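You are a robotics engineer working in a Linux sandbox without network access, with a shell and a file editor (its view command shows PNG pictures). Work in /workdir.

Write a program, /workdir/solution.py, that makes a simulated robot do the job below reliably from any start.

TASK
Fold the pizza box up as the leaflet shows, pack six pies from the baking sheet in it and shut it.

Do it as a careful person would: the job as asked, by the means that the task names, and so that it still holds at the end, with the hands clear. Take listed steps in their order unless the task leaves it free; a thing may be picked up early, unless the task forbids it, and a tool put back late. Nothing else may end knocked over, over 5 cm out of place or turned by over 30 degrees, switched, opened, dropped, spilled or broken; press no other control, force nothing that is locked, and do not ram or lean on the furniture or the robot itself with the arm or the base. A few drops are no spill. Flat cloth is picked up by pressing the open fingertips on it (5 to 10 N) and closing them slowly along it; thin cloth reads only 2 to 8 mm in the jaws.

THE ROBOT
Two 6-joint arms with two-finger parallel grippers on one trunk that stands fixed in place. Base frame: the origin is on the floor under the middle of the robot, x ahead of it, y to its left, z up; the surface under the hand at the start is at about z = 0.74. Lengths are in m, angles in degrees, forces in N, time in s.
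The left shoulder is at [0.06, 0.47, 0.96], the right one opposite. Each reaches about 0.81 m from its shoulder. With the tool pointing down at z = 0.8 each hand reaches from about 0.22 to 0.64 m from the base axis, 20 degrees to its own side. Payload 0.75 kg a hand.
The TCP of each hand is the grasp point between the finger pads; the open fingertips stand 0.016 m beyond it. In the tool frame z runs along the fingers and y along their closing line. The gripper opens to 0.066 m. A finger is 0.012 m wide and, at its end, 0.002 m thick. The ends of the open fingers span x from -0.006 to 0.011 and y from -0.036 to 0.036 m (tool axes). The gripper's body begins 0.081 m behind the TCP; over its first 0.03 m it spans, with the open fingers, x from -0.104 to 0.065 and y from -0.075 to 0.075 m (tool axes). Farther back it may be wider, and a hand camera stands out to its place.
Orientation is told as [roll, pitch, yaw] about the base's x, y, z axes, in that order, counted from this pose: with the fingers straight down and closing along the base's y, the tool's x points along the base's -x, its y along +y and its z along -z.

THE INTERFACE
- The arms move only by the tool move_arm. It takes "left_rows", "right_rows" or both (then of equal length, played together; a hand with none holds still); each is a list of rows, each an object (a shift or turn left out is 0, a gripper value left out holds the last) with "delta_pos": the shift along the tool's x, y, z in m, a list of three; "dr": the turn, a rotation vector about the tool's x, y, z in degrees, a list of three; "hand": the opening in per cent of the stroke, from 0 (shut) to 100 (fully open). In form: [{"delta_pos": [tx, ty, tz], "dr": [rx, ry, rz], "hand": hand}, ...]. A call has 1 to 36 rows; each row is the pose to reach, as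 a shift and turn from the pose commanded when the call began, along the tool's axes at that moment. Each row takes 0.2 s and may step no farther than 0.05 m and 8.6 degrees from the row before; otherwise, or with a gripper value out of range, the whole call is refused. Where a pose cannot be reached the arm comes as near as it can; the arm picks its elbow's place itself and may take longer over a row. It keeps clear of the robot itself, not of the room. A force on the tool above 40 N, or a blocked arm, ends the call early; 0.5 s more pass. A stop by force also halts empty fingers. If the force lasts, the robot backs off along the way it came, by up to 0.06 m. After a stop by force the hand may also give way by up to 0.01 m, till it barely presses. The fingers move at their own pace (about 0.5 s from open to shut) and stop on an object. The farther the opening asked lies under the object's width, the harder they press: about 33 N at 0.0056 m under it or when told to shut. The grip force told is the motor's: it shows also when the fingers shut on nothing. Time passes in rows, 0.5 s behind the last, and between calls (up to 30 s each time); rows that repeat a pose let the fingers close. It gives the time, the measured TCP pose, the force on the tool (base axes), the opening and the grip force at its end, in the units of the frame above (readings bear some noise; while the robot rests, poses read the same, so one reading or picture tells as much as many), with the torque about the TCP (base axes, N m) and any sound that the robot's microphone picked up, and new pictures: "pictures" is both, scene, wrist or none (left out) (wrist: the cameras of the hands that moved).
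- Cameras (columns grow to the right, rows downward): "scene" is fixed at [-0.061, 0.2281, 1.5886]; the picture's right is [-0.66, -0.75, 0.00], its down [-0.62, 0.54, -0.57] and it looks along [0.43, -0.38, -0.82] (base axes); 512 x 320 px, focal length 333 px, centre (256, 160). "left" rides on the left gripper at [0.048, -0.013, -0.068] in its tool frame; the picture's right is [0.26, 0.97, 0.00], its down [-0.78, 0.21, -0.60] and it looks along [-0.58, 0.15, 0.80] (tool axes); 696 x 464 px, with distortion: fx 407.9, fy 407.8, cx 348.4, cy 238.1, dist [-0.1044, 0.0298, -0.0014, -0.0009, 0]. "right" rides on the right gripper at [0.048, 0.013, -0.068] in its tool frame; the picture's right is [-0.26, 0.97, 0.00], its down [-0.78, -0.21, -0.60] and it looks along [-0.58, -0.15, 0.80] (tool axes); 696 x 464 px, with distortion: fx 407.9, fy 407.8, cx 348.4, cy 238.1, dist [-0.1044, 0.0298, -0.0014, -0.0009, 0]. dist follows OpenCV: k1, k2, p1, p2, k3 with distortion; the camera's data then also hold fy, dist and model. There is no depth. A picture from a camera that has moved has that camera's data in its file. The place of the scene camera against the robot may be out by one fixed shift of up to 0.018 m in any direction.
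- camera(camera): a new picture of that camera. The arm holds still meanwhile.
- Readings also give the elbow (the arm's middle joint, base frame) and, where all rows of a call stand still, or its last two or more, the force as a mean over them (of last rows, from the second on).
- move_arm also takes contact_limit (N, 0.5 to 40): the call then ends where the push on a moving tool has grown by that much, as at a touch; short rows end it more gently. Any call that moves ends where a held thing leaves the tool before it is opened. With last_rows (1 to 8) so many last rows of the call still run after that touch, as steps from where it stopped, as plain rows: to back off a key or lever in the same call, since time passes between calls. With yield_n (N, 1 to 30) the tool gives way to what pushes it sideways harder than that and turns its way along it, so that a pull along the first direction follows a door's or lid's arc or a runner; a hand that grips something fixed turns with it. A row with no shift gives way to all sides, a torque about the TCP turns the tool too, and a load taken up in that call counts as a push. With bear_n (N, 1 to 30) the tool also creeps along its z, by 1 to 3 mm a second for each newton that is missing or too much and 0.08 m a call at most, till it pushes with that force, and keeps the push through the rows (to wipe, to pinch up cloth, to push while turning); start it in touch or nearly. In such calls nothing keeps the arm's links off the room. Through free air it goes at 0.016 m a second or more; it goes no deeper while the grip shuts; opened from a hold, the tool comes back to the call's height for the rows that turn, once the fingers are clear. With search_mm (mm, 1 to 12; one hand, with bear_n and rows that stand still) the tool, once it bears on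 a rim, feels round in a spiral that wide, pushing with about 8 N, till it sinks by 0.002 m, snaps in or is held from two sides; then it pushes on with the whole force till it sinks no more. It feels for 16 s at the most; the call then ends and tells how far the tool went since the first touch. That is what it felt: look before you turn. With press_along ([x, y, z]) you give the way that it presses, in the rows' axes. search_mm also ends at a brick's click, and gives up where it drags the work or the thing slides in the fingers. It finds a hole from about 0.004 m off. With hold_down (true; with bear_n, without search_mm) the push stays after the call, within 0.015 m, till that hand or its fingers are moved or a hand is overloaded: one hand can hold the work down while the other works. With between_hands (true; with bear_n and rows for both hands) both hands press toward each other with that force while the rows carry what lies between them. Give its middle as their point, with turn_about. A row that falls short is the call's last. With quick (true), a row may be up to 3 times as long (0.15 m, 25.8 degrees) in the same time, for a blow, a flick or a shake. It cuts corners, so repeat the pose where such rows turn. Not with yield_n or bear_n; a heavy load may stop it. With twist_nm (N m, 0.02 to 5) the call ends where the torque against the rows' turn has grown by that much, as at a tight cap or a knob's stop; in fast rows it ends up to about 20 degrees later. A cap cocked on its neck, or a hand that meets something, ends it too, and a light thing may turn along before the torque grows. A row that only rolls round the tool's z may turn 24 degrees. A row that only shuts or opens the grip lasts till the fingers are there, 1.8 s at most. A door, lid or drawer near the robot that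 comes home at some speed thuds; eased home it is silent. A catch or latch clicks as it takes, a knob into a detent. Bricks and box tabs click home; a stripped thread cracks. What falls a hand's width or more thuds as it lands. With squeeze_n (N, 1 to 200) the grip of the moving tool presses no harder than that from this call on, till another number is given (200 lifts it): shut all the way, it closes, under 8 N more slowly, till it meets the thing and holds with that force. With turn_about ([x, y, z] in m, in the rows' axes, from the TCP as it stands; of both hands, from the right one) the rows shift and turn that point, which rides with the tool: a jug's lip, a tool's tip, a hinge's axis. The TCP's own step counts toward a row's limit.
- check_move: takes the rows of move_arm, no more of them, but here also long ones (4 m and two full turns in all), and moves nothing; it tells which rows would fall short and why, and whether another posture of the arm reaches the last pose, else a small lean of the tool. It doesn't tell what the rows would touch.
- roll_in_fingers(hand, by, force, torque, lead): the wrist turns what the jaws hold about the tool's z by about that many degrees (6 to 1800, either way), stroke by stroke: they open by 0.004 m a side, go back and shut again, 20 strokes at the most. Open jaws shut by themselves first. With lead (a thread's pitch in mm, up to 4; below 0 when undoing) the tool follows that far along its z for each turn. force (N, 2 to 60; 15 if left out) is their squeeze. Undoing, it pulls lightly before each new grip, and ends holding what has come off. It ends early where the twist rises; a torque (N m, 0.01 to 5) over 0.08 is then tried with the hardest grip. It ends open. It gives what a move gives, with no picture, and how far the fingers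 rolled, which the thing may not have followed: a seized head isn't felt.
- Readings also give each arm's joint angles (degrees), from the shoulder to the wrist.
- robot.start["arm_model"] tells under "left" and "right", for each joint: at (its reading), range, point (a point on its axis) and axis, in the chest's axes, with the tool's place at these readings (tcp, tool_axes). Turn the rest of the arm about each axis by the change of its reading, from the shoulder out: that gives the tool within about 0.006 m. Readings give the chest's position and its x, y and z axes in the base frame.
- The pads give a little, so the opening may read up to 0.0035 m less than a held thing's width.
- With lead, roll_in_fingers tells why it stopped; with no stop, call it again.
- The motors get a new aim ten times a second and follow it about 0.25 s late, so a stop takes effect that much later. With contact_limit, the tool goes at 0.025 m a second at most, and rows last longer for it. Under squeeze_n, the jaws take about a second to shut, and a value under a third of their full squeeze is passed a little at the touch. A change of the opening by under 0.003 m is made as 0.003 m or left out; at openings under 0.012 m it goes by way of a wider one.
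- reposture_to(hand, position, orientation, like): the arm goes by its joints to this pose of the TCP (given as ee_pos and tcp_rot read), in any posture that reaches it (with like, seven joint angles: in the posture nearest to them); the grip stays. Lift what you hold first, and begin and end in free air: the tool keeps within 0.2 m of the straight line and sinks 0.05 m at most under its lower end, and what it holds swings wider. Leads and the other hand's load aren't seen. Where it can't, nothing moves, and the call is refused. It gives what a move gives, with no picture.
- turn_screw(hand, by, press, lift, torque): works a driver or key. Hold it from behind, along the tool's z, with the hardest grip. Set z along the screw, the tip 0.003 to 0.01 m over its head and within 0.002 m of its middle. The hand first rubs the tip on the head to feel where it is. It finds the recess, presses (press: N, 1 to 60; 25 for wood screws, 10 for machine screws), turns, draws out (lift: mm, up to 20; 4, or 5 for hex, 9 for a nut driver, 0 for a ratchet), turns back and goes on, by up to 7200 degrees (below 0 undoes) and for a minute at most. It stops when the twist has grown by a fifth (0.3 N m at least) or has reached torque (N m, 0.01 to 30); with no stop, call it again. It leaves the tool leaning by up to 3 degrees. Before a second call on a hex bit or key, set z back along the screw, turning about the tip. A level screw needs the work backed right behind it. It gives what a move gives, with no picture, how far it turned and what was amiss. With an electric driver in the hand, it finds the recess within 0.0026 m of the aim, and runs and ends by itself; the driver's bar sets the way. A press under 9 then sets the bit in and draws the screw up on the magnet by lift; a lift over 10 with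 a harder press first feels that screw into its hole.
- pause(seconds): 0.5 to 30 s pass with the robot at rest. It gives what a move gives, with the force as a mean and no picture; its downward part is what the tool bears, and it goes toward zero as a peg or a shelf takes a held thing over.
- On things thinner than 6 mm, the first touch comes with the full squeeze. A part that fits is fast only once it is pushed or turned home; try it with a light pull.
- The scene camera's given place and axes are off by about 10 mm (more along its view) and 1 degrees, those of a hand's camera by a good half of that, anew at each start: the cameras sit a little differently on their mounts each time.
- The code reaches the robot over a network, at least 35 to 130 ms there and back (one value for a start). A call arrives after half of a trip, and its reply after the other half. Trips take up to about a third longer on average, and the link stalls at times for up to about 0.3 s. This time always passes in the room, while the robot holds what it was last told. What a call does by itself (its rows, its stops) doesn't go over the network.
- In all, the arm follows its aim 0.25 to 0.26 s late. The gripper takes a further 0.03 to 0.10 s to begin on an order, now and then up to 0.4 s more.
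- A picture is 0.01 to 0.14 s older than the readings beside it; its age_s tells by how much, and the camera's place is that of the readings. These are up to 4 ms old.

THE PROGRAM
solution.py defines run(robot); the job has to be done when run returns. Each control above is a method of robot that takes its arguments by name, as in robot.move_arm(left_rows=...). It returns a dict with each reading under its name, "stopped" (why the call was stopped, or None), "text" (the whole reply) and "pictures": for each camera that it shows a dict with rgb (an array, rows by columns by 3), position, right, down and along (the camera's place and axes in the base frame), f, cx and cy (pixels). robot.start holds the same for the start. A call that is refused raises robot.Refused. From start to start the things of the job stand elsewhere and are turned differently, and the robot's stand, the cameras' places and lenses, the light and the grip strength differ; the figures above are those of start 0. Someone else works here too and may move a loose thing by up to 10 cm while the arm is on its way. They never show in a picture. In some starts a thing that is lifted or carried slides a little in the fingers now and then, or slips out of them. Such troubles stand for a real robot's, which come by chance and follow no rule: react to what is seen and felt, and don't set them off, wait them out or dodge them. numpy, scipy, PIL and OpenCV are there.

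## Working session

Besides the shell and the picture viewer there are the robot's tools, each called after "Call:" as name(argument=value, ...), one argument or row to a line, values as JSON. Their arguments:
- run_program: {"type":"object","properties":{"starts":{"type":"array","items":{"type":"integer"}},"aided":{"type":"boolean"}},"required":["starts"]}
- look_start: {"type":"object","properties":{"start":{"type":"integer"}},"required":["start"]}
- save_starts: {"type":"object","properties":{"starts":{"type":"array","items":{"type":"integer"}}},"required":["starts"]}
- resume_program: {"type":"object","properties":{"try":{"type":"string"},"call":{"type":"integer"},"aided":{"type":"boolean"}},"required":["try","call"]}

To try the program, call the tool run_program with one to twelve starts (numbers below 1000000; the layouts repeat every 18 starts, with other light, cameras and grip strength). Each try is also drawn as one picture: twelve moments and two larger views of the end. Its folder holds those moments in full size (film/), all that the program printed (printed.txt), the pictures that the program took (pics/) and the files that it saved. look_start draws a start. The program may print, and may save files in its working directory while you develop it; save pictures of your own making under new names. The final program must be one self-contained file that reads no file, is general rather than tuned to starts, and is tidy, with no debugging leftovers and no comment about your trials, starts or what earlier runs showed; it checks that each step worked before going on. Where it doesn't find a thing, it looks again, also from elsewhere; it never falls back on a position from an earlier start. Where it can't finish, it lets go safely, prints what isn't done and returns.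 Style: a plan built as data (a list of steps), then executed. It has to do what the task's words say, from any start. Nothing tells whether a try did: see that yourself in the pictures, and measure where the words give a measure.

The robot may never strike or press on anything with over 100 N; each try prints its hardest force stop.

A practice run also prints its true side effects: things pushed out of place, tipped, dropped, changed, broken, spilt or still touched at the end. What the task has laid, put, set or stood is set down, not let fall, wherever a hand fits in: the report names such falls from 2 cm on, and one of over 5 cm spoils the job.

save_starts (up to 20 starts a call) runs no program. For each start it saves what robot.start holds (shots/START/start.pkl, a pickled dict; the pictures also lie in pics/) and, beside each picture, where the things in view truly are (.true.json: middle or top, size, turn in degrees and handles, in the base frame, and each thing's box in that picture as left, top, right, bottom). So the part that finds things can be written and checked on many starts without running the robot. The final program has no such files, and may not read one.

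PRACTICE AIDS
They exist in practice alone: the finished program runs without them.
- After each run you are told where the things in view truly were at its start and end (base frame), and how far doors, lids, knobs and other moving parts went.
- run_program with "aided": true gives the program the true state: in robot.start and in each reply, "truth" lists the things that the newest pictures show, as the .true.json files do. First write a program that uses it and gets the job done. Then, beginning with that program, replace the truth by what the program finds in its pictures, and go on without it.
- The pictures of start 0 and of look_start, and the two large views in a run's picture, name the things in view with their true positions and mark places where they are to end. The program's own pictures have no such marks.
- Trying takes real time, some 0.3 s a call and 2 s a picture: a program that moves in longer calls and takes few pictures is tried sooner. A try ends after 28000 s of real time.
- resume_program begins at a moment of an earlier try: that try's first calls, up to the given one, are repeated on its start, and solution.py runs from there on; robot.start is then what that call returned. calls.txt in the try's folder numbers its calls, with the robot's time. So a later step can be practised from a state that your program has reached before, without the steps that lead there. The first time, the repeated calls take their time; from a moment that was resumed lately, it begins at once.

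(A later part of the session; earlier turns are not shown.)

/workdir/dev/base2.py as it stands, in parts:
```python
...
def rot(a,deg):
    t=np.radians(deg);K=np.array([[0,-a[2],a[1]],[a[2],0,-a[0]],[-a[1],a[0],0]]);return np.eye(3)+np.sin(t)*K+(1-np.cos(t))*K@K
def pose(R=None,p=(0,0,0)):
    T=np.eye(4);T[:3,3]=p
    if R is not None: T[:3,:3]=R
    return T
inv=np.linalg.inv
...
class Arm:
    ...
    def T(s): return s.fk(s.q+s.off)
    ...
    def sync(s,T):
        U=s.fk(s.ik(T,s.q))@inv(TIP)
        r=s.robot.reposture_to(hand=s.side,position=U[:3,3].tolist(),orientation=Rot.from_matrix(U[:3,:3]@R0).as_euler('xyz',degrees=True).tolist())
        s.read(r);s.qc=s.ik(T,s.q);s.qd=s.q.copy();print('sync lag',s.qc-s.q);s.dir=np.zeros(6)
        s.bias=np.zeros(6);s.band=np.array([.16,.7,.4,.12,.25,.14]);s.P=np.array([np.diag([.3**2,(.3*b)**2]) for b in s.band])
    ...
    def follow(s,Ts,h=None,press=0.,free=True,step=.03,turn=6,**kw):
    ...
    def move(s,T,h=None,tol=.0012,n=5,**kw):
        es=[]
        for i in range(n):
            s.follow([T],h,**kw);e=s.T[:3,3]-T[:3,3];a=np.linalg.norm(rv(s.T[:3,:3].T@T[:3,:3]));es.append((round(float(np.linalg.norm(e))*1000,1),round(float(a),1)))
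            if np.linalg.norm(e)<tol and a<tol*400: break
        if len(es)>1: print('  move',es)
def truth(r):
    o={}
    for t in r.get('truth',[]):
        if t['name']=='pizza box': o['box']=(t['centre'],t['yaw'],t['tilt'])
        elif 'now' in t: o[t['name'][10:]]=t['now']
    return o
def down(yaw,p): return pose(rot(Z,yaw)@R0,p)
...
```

Call:
run_program(
  starts=[0],
  aided=true,
)

```text
start 0: the program ran to its end; ended at 40 s after 21 calls; force stops 0; side effects: none; picture: runs/007_start0/film.png
truly, at the start (base frame, m): pizza box middle [0.368, -0.277, 0.741], turned 178.0 degrees; pie middle [0.316, 0.184, 0.755], turned -74.0 degrees; pizza box inside top [0.368, -0.279, 0.743], turned 178.0 degrees; pie middle [0.413, 0.118, 0.755], turned 138.0 degrees; pie middle [0.479, 0.215, 0.755], turned -148.0 degrees; pie middle [0.331, 0.102, 0.755], turned 175.0 degrees; pie middle [0.494, 0.134, 0.755], turned 101.0 degrees; pie middle [0.397, 0.2, 0.755], turned -111.0 degrees; baking sheet middle [0.405, 0.159, 0.744], turned 101.0 degrees; pizza box front wall middle [0.373, -0.145, 0.741], turned to -0.0 degrees (shut 90.0, open 0.0); pizza box wall top middle [0.374, -0.116, 0.741], turned to -0.0 degrees (shut 90.0, open 0.0); pizza box right front ear middle [0.246, -0.14, 0.741], turned to -0.0 degrees (shut 90.0, open 0.0); pizza box inner wall middle [0.375, -0.088, 0.741], turned to 0.0 degrees (shut 90.0, open 0.0); pizza box right side middle [0.241, -0.273, 0.741], turned to 0.0 degrees (shut 90.0, open 0.0); pizza box left front ear middle [0.5, -0.149, 0.741], turned to -0.0 degrees (shut 90.0, open 0.0); pizza box left side middle [0.495, -0.281, 0.741], turned to 0.0 degrees (shut 90.0, open 0.0)
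truly, at the end (base frame, m): pizza box middle [0.371, -0.276, 0.741], turned 179.0 degrees; pie middle [0.316, 0.184, 0.755], turned -74.0 degrees; pizza box inside top [0.371, -0.278, 0.743], turned 179.0 degrees; pie middle [0.413, 0.118, 0.755], turned 138.0 degrees; pie middle [0.479, 0.215, 0.755], turned -148.0 degrees; pie middle [0.331, 0.102, 0.755], turned 175.0 degrees; pie middle [0.494, 0.134, 0.755], turned 101.0 degrees; pie middle [0.397, 0.2, 0.755], turned -111.0 degrees; pizza box left side middle [0.498, -0.278, 0.742], turned to 0.1 degrees (shut 90.0, open 0.0); pizza box left front ear middle [0.499, -0.145, 0.742], turned to 0.1 degrees (shut 90.0, open 0.0); pizza box front wall middle [0.372, -0.144, 0.742], turned to 0.0 degrees (shut 90.0, open 0.0); pizza box back wall middle [0.369, -0.408, 0.742], turned to 0.0 degrees (shut 90.0, open 0.0); pizza box wall top middle [0.373, -0.115, 0.742], turned to -0.0 degrees (shut 90.0, open 0.0); pizza box inner wall middle [0.373, -0.087, 0.742], turned to -0.0 degrees (shut 90.0, open 0.0); pizza box right side middle [0.244, -0.275, 0.742], turned to 0.0 degrees (shut 90.0, open 0.0); box leaflet middle [0.775, -0.204, 0.873], turned -88.0 degrees
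truly, parts that move: pizza box front wall turns from 90 (shut) to 0 (open) degrees: -0 at the start, -0 to -0 on the way, 0 at the end; pizza box wall top turns from 90 (shut) to 0 (open) degrees: -0 at the start, -0 to -0 on the way, -0 at the end; pizza box right front ear turns from 90 (shut) to 0 (open) degrees: -0 at the start, -0 to -0 on the way, -0 at the end; pizza box inner wall turns from 90 (shut) to 0 (open) degrees: 0 at the start, 0 to 0 on the way, -0 at the end; pizza box right side turns from 90 (shut) to 0 (open) degrees: 0 at the start, 0 to 0 on the way, 0 at the end; pizza box left front ear turns from 90 (shut) to 0 (open) degrees: -0 at the start, -0 to 0.1 on the way, 0.1 at the end; pizza box left side turns from 90 (shut) to 0 (open) degrees: 0 at the start, 0 to 0.1 on the way, 0.1 at the end; pizza box back wall turns from 90 (shut) to 0 (open) degrees: -0 at the start, -0 to -0 on the way, 0 at the end
sync lag [ 0.02 -1.44 -0.05  0.14 -0.22 -0.23]
  move [(11.2, 1.4), (10.0, 1.4), (2.8, 0.2)]
  move [(5.2, 0.8), (1.2, 0.3)]
hover tips [94.9 14.2] [160.4   7.5] F -3.4 w 0.0659 0.1 [0.368, -0.277, 0.741] 0.0
down tips [97.4  6.5] [163.    0.4] F 6.5 w 0.0659 0.0 [0.368, -0.277, 0.741] 0.0
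push tips [85.9  6.5] [151.6   0.3] F -2.0 w 0.0659 0.0 [0.367, -0.277, 0.742] -0.0
inner tips [86.4  2.7] [151.5  -0.2] F 5.5 w 0.0652 0.0 [0.367, -0.277, 0.742] -0.0
inner tips [86.7  2.4] [152.6   0.7] F 19.0 w 0.0659 0.3 [0.367, -0.277, 0.741] 0.0
['t: 12.5', "right joints allow a turn about the tool's z of: [240.0, -110.0]"]
close tips [93.4  2.9] [152.4  16.5] F 19.1 w 0.0605 1.4 [0.37, -0.274, 0.741] 0.1
['t: 17.1', "right joints allow a turn about the tool's z of: [230.0, -120.0]"]
lift tips [93.1  3.1] [150.4  21.1] F 16.8 w 0.0601 0.4 [0.37, -0.274, 0.741] 0.1
lift tips [94.7  3.3] [147.5  24.4] F 18.5 w 0.0569 0.0 [0.372, -0.274, 0.741] 0.1
lift tips [96.2  3.3] [143.9  27.9] F 17.6 w 0.0536 0.0 [0.373, -0.273, 0.741] 0.1
lift tips [97.   3.4] [139.1  29.9] F 15.0 w 0.0497 0.1 [0.374, -0.273, 0.741] 0.1
lift tips [97.2  3.3] [133.5  31. ] F 23.4 w 0.0457 0.1 [0.374, -0.273, 0.741] 0.1
lift tips [98.3  3.5] [128.4  31. ] F 17.0 w 0.0407 0.0 [0.375, -0.273, 0.741] 0.1
open tips [93.1  3.8] [142.6  46.6] F -1.5 w 0.0655 0.0 [0.371, -0.276, 0.741] 0.1
up tips [95.2 98.3] [144.7 141.8] F -3.8 w 0.0659 0.0 [0.371, -0.276, 0.741] 0.1
later tips [ 99.9 104.4] [148.4 149.1] F 0.4 w 0.0659 0.1 [0.371, -0.276, 0.741] 0.1
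```

```bash
cd /workdir; cat dev/base2.py > solution.py; cat >> solution.py <<'EOF'
import time
def run(robot):
    A=Arm(robot,'right',robot.start);A.off=np.array([-0.54,-0.48,0.61,1.76,-0.82,1.05])
    B=pose(rot(Z,-1.92),(.3683,-.277,.7412));out=[]
    def show(tag):
        r=A.last;T=inv(B)@A.T;a=T@[0,A.w/2,0,1];b=T@[0,-A.w/2,0,1];t=truth(r);bx=(inv(B)@np.r_[t['box'][0],1])[0]
        out.append(f"{tag} in {(a[0]-bx)*1000:.1f} {a[2]*1000:.1f} out {(b[0]-bx)*1000:.1f} {b[2]*1000:.1f} F{r['right_force'][2]:.0f} w{A.w*1000:.1f} g{r['right_grip_force']} bx{bx*1000:.0f} a{t.get('left side')}");print(out[-1])
    A.sync(B@down(45,(0,0,.15)))
    def at(tilt,p,w,outer):  # pose with one tip at p; tilt>0: outer up
        return B@pose(p=p)@pose(rot(Y,-tilt))@down(90,(-w/2 if outer else w/2,0,0))
    for t0,pr,S,wc in ((-3.5,.012,10,.057),(-2.5,.012,10,.054),(-3,.016,16,.054)):
        t=truth(A.last);B=pose(rot(Z,t['box'][1]%360-180),t['box'][0][:2]+[.7412])
        w=.066
        A.move(at(-6,(.16,0,.03),w,1),w,tol=.004,squeeze_n=S)
        A.move(at(-6,(.16,0,.008),w,1),step=.008,tol=.003)
        A.follow([at(-6,(.16,0,.0),w,1)],press=.003,step=.003,free=False)
        A.follow([at(-6,(.149,0,.0),w,1)],press=.003,step=.003,free=False);show('push')
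        p=(inv(B)@A.T@[0,w/2,0,1])[:3];p[2]=.003
        A.follow([at(t0,p,w,0)],press=pr,free=False);show('inner')
        p[0]+=.001
        A.follow([at(t0,p,.064,0)]*3,wc,press=pr,free=False,pictures='wrist');show('close')
        for t in (-2,-1,0,2,5,9,14,20):
            A.follow([at(t,p,.064,0)],press=pr,free=False,turn=2,pictures='wrist' if t in (0,20) else 'none');show('lift')
        A.follow([at(t,p,.066,0)],.066,press=.001,free=False)
        A.follow([pose(p=Z*.05)@A.T]);show('up')
        if truth(A.last)['left side']>5: break
EOF
```

```text
(no output)
```

Call:
run_program(
  starts=[0],
  aided=true,
)

```text
start 0: the program ran to its end; ended at 59 s after 52 calls; force stops 0; side effects: none; picture: runs/008_start0/film.png
truly, at the start (base frame, m): pizza box middle [0.368, -0.277, 0.741], turned 178.0 degrees; pie middle [0.316, 0.184, 0.755], turned -74.0 degrees; pizza box inside top [0.368, -0.279, 0.743], turned 178.0 degrees; pie middle [0.413, 0.118, 0.755], turned 138.0 degrees; pie middle [0.479, 0.215, 0.755], turned -148.0 degrees; pie middle [0.331, 0.102, 0.755], turned 175.0 degrees; pie middle [0.494, 0.134, 0.755], turned 101.0 degrees; pie middle [0.397, 0.2, 0.755], turned -111.0 degrees; baking sheet middle [0.405, 0.159, 0.744], turned 101.0 degrees; pizza box front wall middle [0.373, -0.145, 0.741], turned to -0.0 degrees (shut 90.0, open 0.0); pizza box wall top middle [0.374, -0.116, 0.741], turned to -0.0 degrees (shut 90.0, open 0.0); pizza box right front ear middle [0.246, -0.14, 0.741], turned to -0.0 degrees (shut 90.0, open 0.0); pizza box inner wall middle [0.375, -0.088, 0.741], turned to 0.0 degrees (shut 90.0, open 0.0); pizza box right side middle [0.241, -0.273, 0.741], turned to 0.0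 degrees (shut 90.0, open 0.0); pizza box left front ear middle [0.5, -0.149, 0.741], turned to -0.0 degrees (shut 90.0, open 0.0); pizza box left side middle [0.495, -0.281, 0.741], turned to 0.0 degrees (shut 90.0, open 0.0)
truly, at the end (base frame, m): pizza box middle [0.354, -0.282, 0.742], turned -179.0 degrees; pie middle [0.316, 0.184, 0.755], turned -74.0 degrees; pizza box inside top [0.354, -0.283, 0.743], turned -179.0 degrees; pie middle [0.413, 0.118, 0.755], turned 138.0 degrees; pie middle [0.479, 0.215, 0.755], turned -148.0 degrees; pie middle [0.331, 0.102, 0.755], turned 175.0 degrees; pie middle [0.494, 0.134, 0.755], turned 101.0 degrees; pie middle [0.397, 0.2, 0.755], turned -111.0 degrees; pizza box left side middle [0.481, -0.279, 0.742], turned to 0.1 degrees (shut 90.0, open 0.0); pizza box left front ear middle [0.478, -0.147, 0.742], turned to 0.2 degrees (shut 90.0, open 0.0); pizza box left back ear middle [0.483, -0.411, 0.742], turned to 0.1 degrees (shut 90.0, open 0.0); pizza box front wall middle [0.351, -0.149, 0.742], turned to 0.1 degrees (shut 90.0, open 0.0); pizza box back wall middle [0.356, -0.414, 0.742], turned to 0.0 degrees (shut 90.0, open 0.0); pizza box wall top middle [0.351, -0.12, 0.742], turned to -0.0 degrees (shut 90.0, open 0.0); pizza box inner wall middle [0.35, -0.092, 0.742], turned to 0.0 degrees (shut 90.0, open 0.0); pizza box right side middle [0.227, -0.284, 0.741], turned to -0.0 degrees (shut 90.0, open 0.0)
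truly, parts that move: pizza box front wall turns from 90 (shut) to 0 (open) degrees: -0 at the start, -0 to 0.2 on the way, 0.1 at the end; pizza box wall top turns from 90 (shut) to 0 (open) degrees: -0 at the start, -0 to -0 on the way, -0 at the end; pizza box right front ear turns from 90 (shut) to 0 (open) degrees: -0 at the start, -0 to -0 on the way, -0 at the end; pizza box inner wall turns from 90 (shut) to 0 (open) degrees: 0 at the start, 0 to 0 on the way, 0 at the end; pizza box right side turns from 90 (shut) to 0 (open) degrees: 0 at the start, 0 to 0 on the way, -0 at the end; pizza box left front ear turns from 90 (shut) to 0 (open) degrees: -0 at the start, -0 to 0.2 on the way, 0.2 at the end; pizza box left side turns from 90 (shut) to 0 (open) degrees: 0 at the start, 0 to 6.6 on the way, 0.1 at the end; pizza box back wall turns from 90 (shut) to 0 (open) degrees: -0 at the start, -0 to -0 on the way, 0 at the end
sync lag [ 0.02 -1.44 -0.05  0.14 -0.22 -0.23]
  move [(11.0, 1.4), (9.8, 1.3), (2.1, 0.2)]
  move [(5.2, 1.0), (2.7, 0.4)]
push in 87.4 6.3 out 153.1 0.3 F-1 w65.9 g0.1 bx-1 a-0.0
inner in 89.3 3.6 out 153.3 -0.0 F15 w64.1 g0.0 bx-1 a-0.0
close in 95.0 2.5 out 152.9 -0.0 F9 w58.0 g2.1 bx-1 a0.0
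lift in 95.3 2.8 out 153.3 1.5 F12 w58.0 g2.9 bx-1 a0.0
lift in 95.1 2.7 out 153.1 2.4 F11 w58.0 g2.1 bx-1 a0.0
lift in 95.1 2.7 out 152.7 3.4 F10 w57.6 g1.2 bx-1 a0.0
lift in 95.2 2.9 out 152.7 5.7 F9 w57.6 g1.5 bx-1 a0.0
lift in 95.3 2.8 out 152.2 8.5 F8 w57.2 g1.1 bx-1 a0.0
lift in 95.0 2.9 out 151.8 12.8 F10 w57.6 g1.2 bx-1 a0.0
lift in 95.0 3.3 out 150.3 18.1 F8 w57.2 g0.2 bx-1 a0.0
lift in 95.3 3.3 out 148.8 23.6 F9 w57.2 g0.3 bx-1 a0.0
up in 96.8 55.1 out 158.5 78.4 F-3 w65.9 g0.0 bx-3 a0.1
push in 87.5 7.0 out 153.1 0.3 F-2 w65.9 g0.1 bx-2 a-0.0
inner in 89.0 2.8 out 154.8 0.3 F9 w65.9 g0.0 bx-2 a0.0
close in 99.5 2.9 out 152.8 1.8 F3 w53.3 g0.6 bx-3 a0.7
lift in 99.7 2.8 out 153.0 1.9 F8 w53.3 g0.7 bx-3 a0.6
lift in 99.7 2.7 out 153.0 2.7 F10 w53.3 g1.8 bx-3 a0.6
lift in 99.6 2.9 out 152.5 4.0 F9 w52.9 g0.7 bx-3 a0.6
lift in 99.4 3.0 out 152.2 5.7 F8 w52.9 g0.1 bx-3 a0.6
lift in 99.4 3.0 out 152.0 8.5 F9 w52.9 g0.1 bx-3 a0.6
lift in 99.6 3.0 out 151.7 12.1 F10 w52.9 g1.0 bx-3 a0.6
lift in 99.5 3.1 out 150.6 16.6 F8 w52.9 g0.1 bx-3 a0.6
lift in 99.2 3.3 out 148.4 22.0 F5 w52.6 g0.1 bx-3 a0.6
up in 95.7 56.3 out 157.1 79.0 F-5 w65.5 g0.1 bx-9 a0.6
push in 88.8 6.0 out 154.4 0.1 F0 w65.9 g0.9 bx0 a0.6
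inner in 91.7 2.5 out 154.7 -0.4 F22 w63.0 g0.1 bx0 a0.6
close in 95.7 2.8 out 152.6 0.9 F17 w56.9 g9.0 bx2 a1.1
lift in 95.7 2.8 out 152.6 1.9 F18 w56.9 g9.6 bx2 a2.1
lift in 95.7 2.7 out 152.6 2.5 F20 w56.9 g10.3 bx2 a3.0
lift in 95.5 2.8 out 152.4 3.8 F18 w56.9 g9.3 bx2 a4.3
lift in 96.0 2.7 out 152.4 5.7 F17 w56.5 g9.5 bx2 a6.6
lift in 95.9 2.8 out 152.1 8.7 F15 w56.5 g6.3 bx2 a5.4
lift in 96.1 2.9 out 149.2 12.7 F13 w54.0 g0.6 bx6 a0.1
lift in 96.0 3.2 out 148.0 17.8 F16 w54.0 g0.2 bx6 a0.1
lift in 96.0 3.4 out 145.9 23.0 F14 w53.6 g0.1 bx6 a0.1
up in 93.9 52.3 out 155.7 75.2 F-5 w65.9 g0.0 bx-2 a0.1
```

```bash
cd /workdir
cat dev/base2.py > solution.py; cat >> solution.py <<'EOF'
import time
def run(robot):
    A=Arm(robot,'right',robot.start);A.off=np.array([-0.54,-0.48,0.61,1.76,-0.82,1.05])
    B=pose(rot(Z,-1.92),(.3683,-.277,.7412));out=[]
    def show(tag):
        r=A.last;T=inv(B)@A.T;a=T@[0,A.w/2,0,1];b=T@[0,-A.w/2,0,1];t=truth(r);bx=(inv(B)@np.r_[t['box'][0],1])[0]
        out.append(f"{tag} in {(a[0]-bx)*1000:.1f} {a[2]*1000:.1f} out {(b[0]-bx)*1000:.1f} {b[2]*1000:.1f} F{r['right_force'][2]:.0f} w{A.w*1000:.1f} g{r['right_grip_force']} bx{bx*1000:.0f} a{t.get('left side')}");print(out[-1])
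    A.sync(B@down(45,(0,0,.15)))
    def at(tilt,p,w,outer):  # pose with one tip at p; tilt>0: outer up
        return B@pose(p=p)@pose(rot(Y,-tilt))@down(90,(-w/2 if outer else w/2,0,0))
    pr=[.014]
    def pf(T,h=None,F=24,**kw):
        A.follow([T]*2,h,press=pr[0],free=False,turn=2,**kw);pr[0]=np.clip(pr[0]+(F-A.last['right_force'][2])/3000,.005,.025)
    for top in (2,5,14,25):
        t=truth(A.last);B=pose(rot(Z,t['box'][1]%360-180),t['box'][0][:2]+[.7412])
        w=.066
        A.move(at(-3,(.157,0,.03),w,1),w,tol=.004,squeeze_n=18,pictures='wrist')
        A.move(at(-3,(.157,0,.008),w,1),step=.008,tol=.003)
        p=np.array([.091,0,.003]);pr[0]=.012
        pf(at(-2.8,p,w,0));pf(at(-2.8,p,w,0));show('inner')
        p[0]+=.003
        wc=.054 if top<10 else .048
        pf(at(-2.8,p,.06,0),wc);show('close')
        for t in (-1,2,5,9,14,20,25):
            if t<=top: pf(at(t,p,.06,0));show('lift')
        A.follow([at(top,p,.066,0)],.066,press=.004,free=False);show('open')
        A.follow([pose(p=Z*.05)@A.T]);show('up')
    robot.pause(seconds=10);A.follow([A.T],pictures='both');show('later')
EOF
```

```text
(no output)
```

Call:
run_program(
  starts=[0],
  aided=true,
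)

```text
start 0: the program ran to its end; ended at 70 s after 55 calls; force stops 1, the hardest at 40 N; side effects: none; picture: runs/009_start0/film.png
truly, at the start (base frame, m): pizza box middle [0.368, -0.277, 0.741], turned 178.0 degrees; pie middle [0.316, 0.184, 0.755], turned -74.0 degrees; pizza box inside top [0.368, -0.279, 0.743], turned 178.0 degrees; pie middle [0.413, 0.118, 0.755], turned 138.0 degrees; pie middle [0.479, 0.215, 0.755], turned -148.0 degrees; pie middle [0.331, 0.102, 0.755], turned 175.0 degrees; pie middle [0.494, 0.134, 0.755], turned 101.0 degrees; pie middle [0.397, 0.2, 0.755], turned -111.0 degrees; baking sheet middle [0.405, 0.159, 0.744], turned 101.0 degrees; pizza box front wall middle [0.373, -0.145, 0.741], turned to -0.0 degrees (shut 90.0, open 0.0); pizza box wall top middle [0.374, -0.116, 0.741], turned to -0.0 degrees (shut 90.0, open 0.0); pizza box right front ear middle [0.246, -0.14, 0.741], turned to -0.0 degrees (shut 90.0, open 0.0); pizza box inner wall middle [0.375, -0.088, 0.741], turned to 0.0 degrees (shut 90.0, open 0.0); pizza box right side middle [0.241, -0.273, 0.741], turned to 0.0 degrees (shut 90.0, open 0.0); pizza box left front ear middle [0.5, -0.149, 0.741], turned to -0.0 degrees (shut 90.0, open 0.0); pizza box left side middle [0.495, -0.281, 0.741], turned to 0.0 degrees (shut 90.0, open 0.0)
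truly, at the end (base frame, m): pizza box middle [0.362, -0.264, 0.742], turned 176.0 degrees; pie middle [0.316, 0.184, 0.755], turned -74.0 degrees; pizza box inside top [0.362, -0.265, 0.743], turned 176.0 degrees; pie middle [0.413, 0.118, 0.755], turned 138.0 degrees; pie middle [0.479, 0.215, 0.755], turned -148.0 degrees; pie middle [0.331, 0.102, 0.755], turned 175.0 degrees; pie middle [0.494, 0.134, 0.755], turned 101.0 degrees; pie middle [0.397, 0.2, 0.755], turned -111.0 degrees; pizza box left side middle [0.489, -0.272, 0.742], turned to 0.0 degrees (shut 90.0, open 0.0); pizza box left front ear middle [0.497, -0.14, 0.742], turned to 0.1 degrees (shut 90.0, open 0.0); pizza box left back ear middle [0.48, -0.403, 0.742], turned to 0.1 degrees (shut 90.0, open 0.0); pizza box front wall middle [0.371, -0.132, 0.742], turned to -0.0 degrees (shut 90.0, open 0.0); pizza box back wall middle [0.353, -0.395, 0.741], turned to 0.0 degrees (shut 90.0, open 0.0); pizza box wall top middle [0.372, -0.103, 0.741], turned to -0.0 degrees (shut 90.0, open 0.0); pizza box inner wall middle [0.374, -0.074, 0.742], turned to 0.0 degrees (shut 90.0, open 0.0); pizza box right side middle [0.235, -0.255, 0.742], turned to 0.0 degrees (shut 90.0, open 0.0)
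truly, parts that move: pizza box front wall turns from 90 (shut) to 0 (open) degrees: -0 at the start, -0 to 0.1 on the way, -0 at the end; pizza box wall top turns from 90 (shut) to 0 (open) degrees: -0 at the start, -0 to -0 on the way, -0 at the end; pizza box right front ear turns from 90 (shut) to 0 (open) degrees: -0 at the start, -0 to -0 on the way, -0 at the end; pizza box inner wall turns from 90 (shut) to 0 (open) degrees: 0 at the start, 0 to 0 on the way, 0 at the end; pizza box right side turns from 90 (shut) to 0 (open) degrees: 0 at the start, 0 to 0 on the way, 0 at the end; pizza box left front ear turns from 90 (shut) to 0 (open) degrees: -0 at the start, -0 to 0.1 on the way, 0.1 at the end; pizza box left side turns from 90 (shut) to 0 (open) degrees: 0 at the start, 0 to 2.3 on the way, 0 at the end; pizza box back wall turns from 90 (shut) to 0 (open) degrees: -0 at the start, -0 to -0 on the way, 0 at the end
sync lag [ 0.02 -1.44 -0.05  0.14 -0.22 -0.23]
  move [(11.4, 1.6), (9.4, 0.8), (0.4, 0.1)]
  move [(4.5, 0.5), (2.8, 0.3)]
inner in 94.6 2.7 out 160.4 0.0 F26 w65.9 g0.3 bx-0 a0.0
close in 93.8 2.8 out 152.7 0.4 F24 w59.0 g16.1 bx4 a0.1
lift in 96.3 3.0 out 152.5 2.3 F11 w56.2 g6.9 bx4 a2.1
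lift in 97.5 2.7 out 152.2 5.4 F12 w54.7 g2.4 bx5 a0.9
open in 96.9 3.0 out 162.3 5.8 F6 w65.5 g0.0 bx2 a0.9
up in 96.6 50.3 out 162.4 52.9 F-4 w65.9 g0.0 bx2 a0.9
inner in 93.4 2.7 out 157.8 -0.2 F25 w64.4 g0.2 bx0 a0.9
close in 95.6 2.5 out 152.7 0.0 F18 w57.2 g11.2 bx2 a0.8
lift in 98.1 2.8 out 153.5 2.5 F14 w55.4 g3.7 bx3 a1.8
lift in 97.7 2.7 out 153.1 5.4 F16 w55.4 g3.5 bx5 a1.4
lift in 97.6 2.9 out 151.9 9.2 F16 w54.7 g0.8 bx8 a1.4
open in 96.2 3.1 out 161.4 9.9 F5 w65.5 g0.1 bx3 a1.4
up in 99.4 55.3 out 165.0 61.9 F-4 w65.9 g0.1 bx2 a1.4
  move [(3.0, 0.8), (0.5, 0.3)]
STOP stopped in row 2 (right hand): the force on the tool passed its limit at 40 N (the readings are from after the stop); the commanded pose is now the measured one
inner in 93.8 2.4 out 159.7 0.2 F27 w65.9 g0.6 bx1 a1.4
close in 94.2 2.8 out 153.2 1.2 F22 w59.0 g16.1 bx6 a1.3
lift in 103.6 2.9 out 152.9 3.9 F5 w49.3 g2.8 bx5 a1.3
lift in 104.0 2.5 out 152.9 6.3 F15 w49.0 g2.1 bx7 a0.3
lift in 104.7 2.8 out 153.3 9.1 F14 w49.0 g1.9 bx7 a0.0
lift in 104.7 2.8 out 152.3 12.5 F13 w48.6 g2.0 bx7 a0.0
lift in 104.5 2.8 out 150.7 16.4 F10 w48.2 g0.6 bx7 a0.0
open in 104.4 2.8 out 168.1 19.5 F-0 w65.9 g0.0 bx-6 a0.0
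up in 106.0 62.2 out 169.3 80.2 F-4 w65.9 g0.0 bx-6 a0.0
  move [(6.8, 1.2), (5.1, 0.9), (1.8, 0.1)]
  move [(4.5, 0.4), (1.8, 0.2)]
inner in 93.5 2.6 out 158.6 -0.2 F24 w65.2 g0.1 bx0 a0.0
close in 93.2 2.6 out 152.2 0.3 F21 w59.0 g15.9 bx4 a0.2
lift in 103.5 2.9 out 152.5 3.2 F7 w49.0 g4.5 bx1 a2.3
lift in 104.9 2.9 out 153.0 5.8 F14 w48.2 g2.3 bx2 a0.0
lift in 104.2 2.9 out 152.5 8.5 F18 w48.6 g3.2 bx4 a0.0
lift in 104.6 2.9 out 152.0 12.1 F20 w48.2 g1.5 bx5 a0.0
lift in 104.8 2.8 out 150.9 16.0 F22 w47.9 g1.7 bx5 a0.0
lift in 104.5 2.9 out 148.4 21.1 F21 w47.5 g0.0 bx6 a0.0
lift in 104.4 2.9 out 146.3 24.7 F18 w47.2 g0.1 bx7 a0.0
open in 103.7 3.0 out 162.4 31.4 F3 w65.2 g0.1 bx-2 a0.0
up in 103.2 56.6 out 162.3 85.7 F-5 w65.9 g0.1 bx-4 a0.0
later in 106.5 62.9 out 165.2 92.7 F-3 w65.9 g0.1 bx-4 a0.0
```

```bash
cd /workdir; ls; ls dev runs; cat dev/base2.py
```

```text
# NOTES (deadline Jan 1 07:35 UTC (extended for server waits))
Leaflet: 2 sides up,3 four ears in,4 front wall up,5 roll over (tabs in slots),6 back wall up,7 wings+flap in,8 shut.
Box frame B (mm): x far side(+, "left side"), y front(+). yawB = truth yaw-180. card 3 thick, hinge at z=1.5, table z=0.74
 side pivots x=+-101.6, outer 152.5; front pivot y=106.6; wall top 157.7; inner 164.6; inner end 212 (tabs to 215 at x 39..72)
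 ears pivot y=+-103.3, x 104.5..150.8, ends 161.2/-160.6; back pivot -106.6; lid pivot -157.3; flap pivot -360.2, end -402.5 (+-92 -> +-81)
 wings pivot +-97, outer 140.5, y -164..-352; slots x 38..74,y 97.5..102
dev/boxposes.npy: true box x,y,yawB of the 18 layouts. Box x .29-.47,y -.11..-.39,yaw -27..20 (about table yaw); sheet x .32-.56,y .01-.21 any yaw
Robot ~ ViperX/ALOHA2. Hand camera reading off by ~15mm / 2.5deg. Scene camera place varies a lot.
Arm FK at q=0 (right): waist z at (.06,-.47), shoulder z=.96 axis y, elbow +(.0595,0,.3) axis y, roll z, wrist pitch at +.3 (y), roll z, TCP +.2; tool axes = identity. left: mirrored (axes 0,3,5 negated)
Hand cam mount truly off by up to 13 mm (calibrate from fingertips in picture); joint offsets up to 5 deg; offsets-only model leaves ~1.2mm/0.2deg.
dev/flat.py: outline of blank + edge fit (works). runs/003_start{0,7,2}/log.pkl: calibration pictures (last 4: opening 75,50,25,0)
dev
pics
runs
shots
solution.py
start0
dev:
L0.pkl
base0.py
base1.py
base2.py
boxposes.npy
cal0.pkl
cal2.pkl
cal7.pkl
fing.py
fing2.py
flat.py
geo.py
hy.py
hy2.py
kin.py
lag.py
outl.py
vis0.py

runs:
002_start0
003_start0
003_start2
003_start7
004_start0
005_start0
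006_start0
007_start0
008_start0
009_start0
import numpy as np, cv2, pickle, os
from scipy.spatial.transform import Rotation as Rot
np.set_printoptions(suppress=True,linewidth=200,precision=2)
R0=np.diag([-1.,1,-1]); JI=[0,1,3,4,5,6]
def rot(a,deg):
    t=np.radians(deg);K=np.array([[0,-a[2],a[1]],[a[2],0,-a[0]],[-a[1],a[0],0]]);return np.eye(3)+np.sin(t)*K+(1-np.cos(t))*K@K
def pose(R=None,p=(0,0,0)):
    T=np.eye(4);T[:3,3]=p
    if R is not None: T[:3,:3]=R
    return T
inv=np.linalg.inv
X,Y,Z=np.eye(3)
def rv(R): return Rot.from_matrix(R).as_rotvec(degrees=True)
def lerp(A,B,t): return pose(A[:3,:3]@Rot.from_rotvec(t*rv(A[:3,:3].T@B[:3,:3]),degrees=True).as_matrix(),A[:3,3]+t*(B[:3,3]-A[:3,3]))
TIP=pose(p=(.0035,0,.016))
class Arm:
    def __init__(s,robot,side,start):
        s.robot=robot;s.side=side;m=start['arm_model'][side];o=np.array([0,0,.96])
        s.ax=np.array(m['axis'])[JI];s.ax/=np.linalg.norm(s.ax,axis=1)[:,None];s.pt=np.array(m['point'])[JI]+o;s.at=np.array(m['at'])[JI]
        s.T0=pose(Rot.from_matrix(np.array(m['tool_axes']).T).as_matrix(),m['tcp']+o)@TIP
        s.off=np.zeros(6);s.read(robot.start);s.qc=s.q.copy();s.log=[]
    def fk(s,q,jac=False):
        R=np.eye(3);t=np.zeros(3);P=[];A=[]
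        for a,p,d in zip(s.ax,s.pt,q-s.at):
            P.append(R@p+t);A.append(R@a);r=rot(a,d);t=t+R@(p-r@p);R=R@r
        T=pose(R,t)@s.T0
        return (T,np.r_[np.cross(A,T[:3,3]-np.array(P)).T,np.array(A).T]) if jac else T
    def ik(s,T,q):
        for _ in range(40):
            U,J=s.fk(q,True);e=np.r_[T[:3,3]-U[:3,3],np.radians(rv(T[:3,:3]@U[:3,:3].T))]
            if abs(e).max()<1e-5: break
            d=np.degrees(np.linalg.solve(J.T@J+1e-5*np.eye(6),J.T@e));q=q+d*min(1,20/abs(d).max())
        return q
    def read(s,r):
        s.last=r;T=pose(Rot.from_euler('xyz',r[s.side+'_tcp_rot'],degrees=True).as_matrix()@R0,r[s.side+'_ee_pos'])@TIP
        s.q=s.ik(T,np.array(r[s.side+'_joint angles'])[JI]);s.w=r[s.side+'_gripper_width']
    @property
    def T(s): return s.fk(s.q+s.off)
    def send(s,qs,hs=None,**kw):
        hs=hs if isinstance(hs,list) else [hs]*len(qs)
        for k in range(0,len(qs),36):
            A=inv(s.fk(s.qc)@inv(TIP));rows=[]
            for q,h in zip(qs[k:k+36],hs[k:k+36]):
                D=A@s.fk(q)@inv(TIP);rows.append(dict(delta_pos=D[:3,3].tolist(),dr=rv(D[:3,:3]).tolist()))
                if h is not None: rows[-1]['hand']=float(np.clip(h/.066*100,0,100))
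            r=s.robot.move_arm(**{s.side+'_rows':rows},**kw);s.qc=q;s.read(r);s.log.append((s.qc.copy(),s.q.copy(),r))
            if r['stopped']: print('STOP',r['stopped']);s.qc=s.q.copy();break
        return r
    def sync(s,T):
        U=s.fk(s.ik(T,s.q))@inv(TIP)
        r=s.robot.reposture_to(hand=s.side,position=U[:3,3].tolist(),orientation=Rot.from_matrix(U[:3,:3]@R0).as_euler('xyz',degrees=True).tolist())
        s.read(r);s.qc=s.ik(T,s.q);s.qd=s.q.copy();print('sync lag',s.qc-s.q);s.dir=np.zeros(6)
        s.bias=np.zeros(6);s.band=np.array([.16,.7,.4,.12,.25,.14]);s.P=np.array([np.diag([.3**2,(.3*b)**2]) for b in s.band])
    @property
    def goal(s): return s.fk(s.qd+s.off)
    def follow(s,Ts,h=None,press=0.,free=True,step=.03,turn=6,**kw):
        if free: s.qd=s.q.copy()
        A=s.goal;q0=s.q.copy();qs=[];hs=[];H=h if isinstance(h,list) else [h]*len(Ts)
        P=press if isinstance(press,list) else [press]*len(Ts)
        for T,h,pr in zip(Ts,H,P):
            n=int(max(np.linalg.norm(T[:3,3]-A[:3,3])/step,np.linalg.norm(rv(A[:3,:3].T@T[:3,:3]))/turn))+1
            for i in range(n):
                U=lerp(A,T,(i+1)/n);q=s.ik(U,s.qd+s.off)-s.off
                s.dir=np.clip(s.dir+(q-s.qd)/.06,-1,1);s.qd=q
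                if pr: q=s.ik(pose(p=-Z*pr)@U,q+s.off)-s.off
                qs.append(q+s.bias+s.band*s.dir);hs.append(h)
            A=T
        r=s.send(qs,hs,**kw)
        if free and not r['stopped'] and not P[-1]:
            for j in range(6):
                far=min(abs(s.qd[j]-q0[j]),20)
                s.P[j]+=np.diag([.03**2+.0006*far,.0002*far*s.band[j]])
                if abs(s.dir[j])==1:
                    Hh=np.array([1,s.dir[j]]);K=s.P[j]@Hh/(Hh@s.P[j]@Hh+(.06+.02*far)**2);e=s.qd[j]-s.q[j]
                    s.bias[j]+=K[0]*e;s.band[j]=max(s.band[j]+K[1]*e,.05);s.P[j]-=np.outer(K,Hh@s.P[j])
        return r
    def move(s,T,h=None,tol=.0012,n=5,**kw):
        es=[]
        for i in range(n):
            s.follow([T],h,**kw);e=s.T[:3,3]-T[:3,3];a=np.linalg.norm(rv(s.T[:3,:3].T@T[:3,:3]));es.append((round(float(np.linalg.norm(e))*1000,1),round(float(a),1)))
            if np.linalg.norm(e)<tol and a<tol*400: break
        if len(es)>1: print('  move',es)
def truth(r):
    o={}
    for t in r.get('truth',[]):
        if t['name']=='pizza box': o['box']=(t['centre'],t['yaw'],t['tilt'])
        elif 'now' in t: o[t['name'][10:]]=t['now']
    return o
def down(yaw,p): return pose(rot(Z,yaw)@R0,p)
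def about(a,deg,p): return pose(p=p)@pose(rot(a,deg))@pose(p=-np.array(p))
```

View /workdir/start0/pics/000_scene.png

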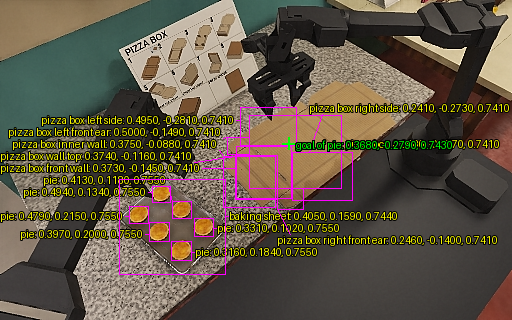

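```bash
cd /workdir; diff solution.py dev/base2.py; cat runs/008_start0/printed.txt | tail -50; ls runs/008_start0 runs/008_start0/film; cat runs/008_start0/calls.txt | tail -12 | cut -c1-300
```

```text
91,118d90
< import time
< def run(robot):
<     A=Arm(robot,'right',robot.start);A.off=np.array([-0.54,-0.48,0.61,1.76,-0.82,1.05])
<     B=pose(rot(Z,-1.92),(.3683,-.277,.7412));out=[]
<     def show(tag):
<         r=A.last;T=inv(B)@A.T;a=T@[0,A.w/2,0,1];b=T@[0,-A.w/2,0,1];t=truth(r);bx=(inv(B)@np.r_[t['box'][0],1])[0]
<         out.append(f"{tag} in {(a[0]-bx)*1000:.1f} {a[2]*1000:.1f} out {(b[0]-bx)*1000:.1f} {b[2]*1000:.1f} F{r['right_force'][2]:.0f} w{A.w*1000:.1f} g{r['right_grip_force']} bx{bx*1000:.0f} a{t.get('left side')}");print(out[-1])
<     A.sync(B@down(45,(0,0,.15)))
<     def at(tilt,p,w,outer):  # pose with one tip at p; tilt>0: outer up
<         return B@pose(p=p)@pose(rot(Y,-tilt))@down(90,(-w/2 if outer else w/2,0,0))
<     pr=[.014]
<     def pf(T,h=None,F=24,**kw):
<         A.follow([T]*2,h,press=pr[0],free=False,turn=2,**kw);pr[0]=np.clip(pr[0]+(F-A.last['right_force'][2])/3000,.005,.025)
<     for top in (2,5,14,25):
<         t=truth(A.last);B=pose(rot(Z,t['box'][1]%360-180),t['box'][0][:2]+[.7412])
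<         w=.066
<         A.move(at(-3,(.157,0,.03),w,1),w,tol=.004,squeeze_n=18,pictures='wrist')
<         A.move(at(-3,(.157,0,.008),w,1),step=.008,tol=.003)
<         p=np.array([.091,0,.003]);pr[0]=.012
<         pf(at(-2.8,p,w,0));pf(at(-2.8,p,w,0));show('inner')
<         p[0]+=.003
<         wc=.054 if top<10 else .048
<         pf(at(-2.8,p,.06,0),wc);show('close')
<         for t in (-1,2,5,9,14,20,25):
<             if t<=top: pf(at(t,p,.06,0));show('lift')
<         A.follow([at(top,p,.066,0)],.066,press=.004,free=False);show('open')
<         A.follow([pose(p=Z*.05)@A.T]);show('up')
<     robot.pause(seconds=10);A.follow([A.T],pictures='both');show('later')
sync lag [ 0.02 -1.44 -0.05  0.14 -0.22 -0.23]
  move [(11.0, 1.4), (9.8, 1.3), (2.1, 0.2)]
  move [(5.2, 1.0), (2.7, 0.4)]
push in 87.4 6.3 out 153.1 0.3 F-1 w65.9 g0.1 bx-1 a-0.0
inner in 89.3 3.6 out 153.3 -0.0 F15 w64.1 g0.0 bx-1 a-0.0
close in 95.0 2.5 out 152.9 -0.0 F9 w58.0 g2.1 bx-1 a0.0
lift in 95.3 2.8 out 153.3 1.5 F12 w58.0 g2.9 bx-1 a0.0
lift in 95.1 2.7 out 153.1 2.4 F11 w58.0 g2.1 bx-1 a0.0
lift in 95.1 2.7 out 152.7 3.4 F10 w57.6 g1.2 bx-1 a0.0
lift in 95.2 2.9 out 152.7 5.7 F9 w57.6 g1.5 bx-1 a0.0
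lift in 95.3 2.8 out 152.2 8.5 F8 w57.2 g1.1 bx-1 a0.0
lift in 95.0 2.9 out 151.8 12.8 F10 w57.6 g1.2 bx-1 a0.0
lift in 95.0 3.3 out 150.3 18.1 F8 w57.2 g0.2 bx-1 a0.0
lift in 95.3 3.3 out 148.8 23.6 F9 w57.2 g0.3 bx-1 a0.0
up in 96.8 55.1 out 158.5 78.4 F-3 w65.9 g0.0 bx-3 a0.1
push in 87.5 7.0 out 153.1 0.3 F-2 w65.9 g0.1 bx-2 a-0.0
inner in 89.0 2.8 out 154.8 0.3 F9 w65.9 g0.0 bx-2 a0.0
close in 99.5 2.9 out 152.8 1.8 F3 w53.3 g0.6 bx-3 a0.7
lift in 99.7 2.8 out 153.0 1.9 F8 w53.3 g0.7 bx-3 a0.6
lift in 99.7 2.7 out 153.0 2.7 F10 w53.3 g1.8 bx-3 a0.6
lift in 99.6 2.9 out 152.5 4.0 F9 w52.9 g0.7 bx-3 a0.6
lift in 99.4 3.0 out 152.2 5.7 F8 w52.9 g0.1 bx-3 a0.6
lift in 99.4 3.0 out 152.0 8.5 F9 w52.9 g0.1 bx-3 a0.6
lift in 99.6 3.0 out 151.7 12.1 F10 w52.9 g1.0 bx-3 a0.6
lift in 99.5 3.1 out 150.6 16.6 F8 w52.9 g0.1 bx-3 a0.6
lift in 99.2 3.3 out 148.4 22.0 F5 w52.6 g0.1 bx-3 a0.6
up in 95.7 56.3 out 157.1 79.0 F-5 w65.5 g0.1 bx-9 a0.6
push in 88.8 6.0 out 154.4 0.1 F0 w65.9 g0.9 bx0 a0.6
inner in 91.7 2.5 out 154.7 -0.4 F22 w63.0 g0.1 bx0 a0.6
close in 95.7 2.8 out 152.6 0.9 F17 w56.9 g9.0 bx2 a1.1
lift in 95.7 2.8 out 152.6 1.9 F18 w56.9 g9.6 bx2 a2.1
lift in 95.7 2.7 out 152.6 2.5 F20 w56.9 g10.3 bx2 a3.0
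lift in 95.5 2.8 out 152.4 3.8 F18 w56.9 g9.3 bx2 a4.3
lift in 96.0 2.7 out 152.4 5.7 F17 w56.5 g9.5 bx2 a6.6
lift in 95.9 2.8 out 152.1 8.7 F15 w56.5 g6.3 bx2 a5.4
lift in 96.1 2.9 out 149.2 12.7 F13 w54.0 g0.6 bx6 a0.1
lift in 96.0 3.2 out 148.0 17.8 F16 w54.0 g0.2 bx6 a0.1
lift in 96.0 3.4 out 145.9 23.0 F14 w53.6 g0.1 bx6 a0.1
up in 93.9 52.3 out 155.7 75.2 F-5 w65.9 g0.0 bx-2 a0.1
runs/008_start0:
calls.txt
film
film.png
pics
printed.txt
solution.py

runs/008_start0/film:
00_0s.png
01_5s.png
02_11s.png
03_17s.png
04_22s.png
05_27s.png
06_32s.png
07_38s.png
08_43s.png
09_49s.png
10_54s.png
11_59s.png
41 46.7 s move_arm
42 48.8 s move_arm
43 49.6 s move_arm
44 50.4 s move_arm
45 51.1 s move_arm
46 52.0 s move_arm
47 53.0 s move_arm
48 54.5 s move_arm
49 55.7 s move_arm
50 56.9 s move_arm
51 58.2 s move_arm
52 59.1 s move_arm
```

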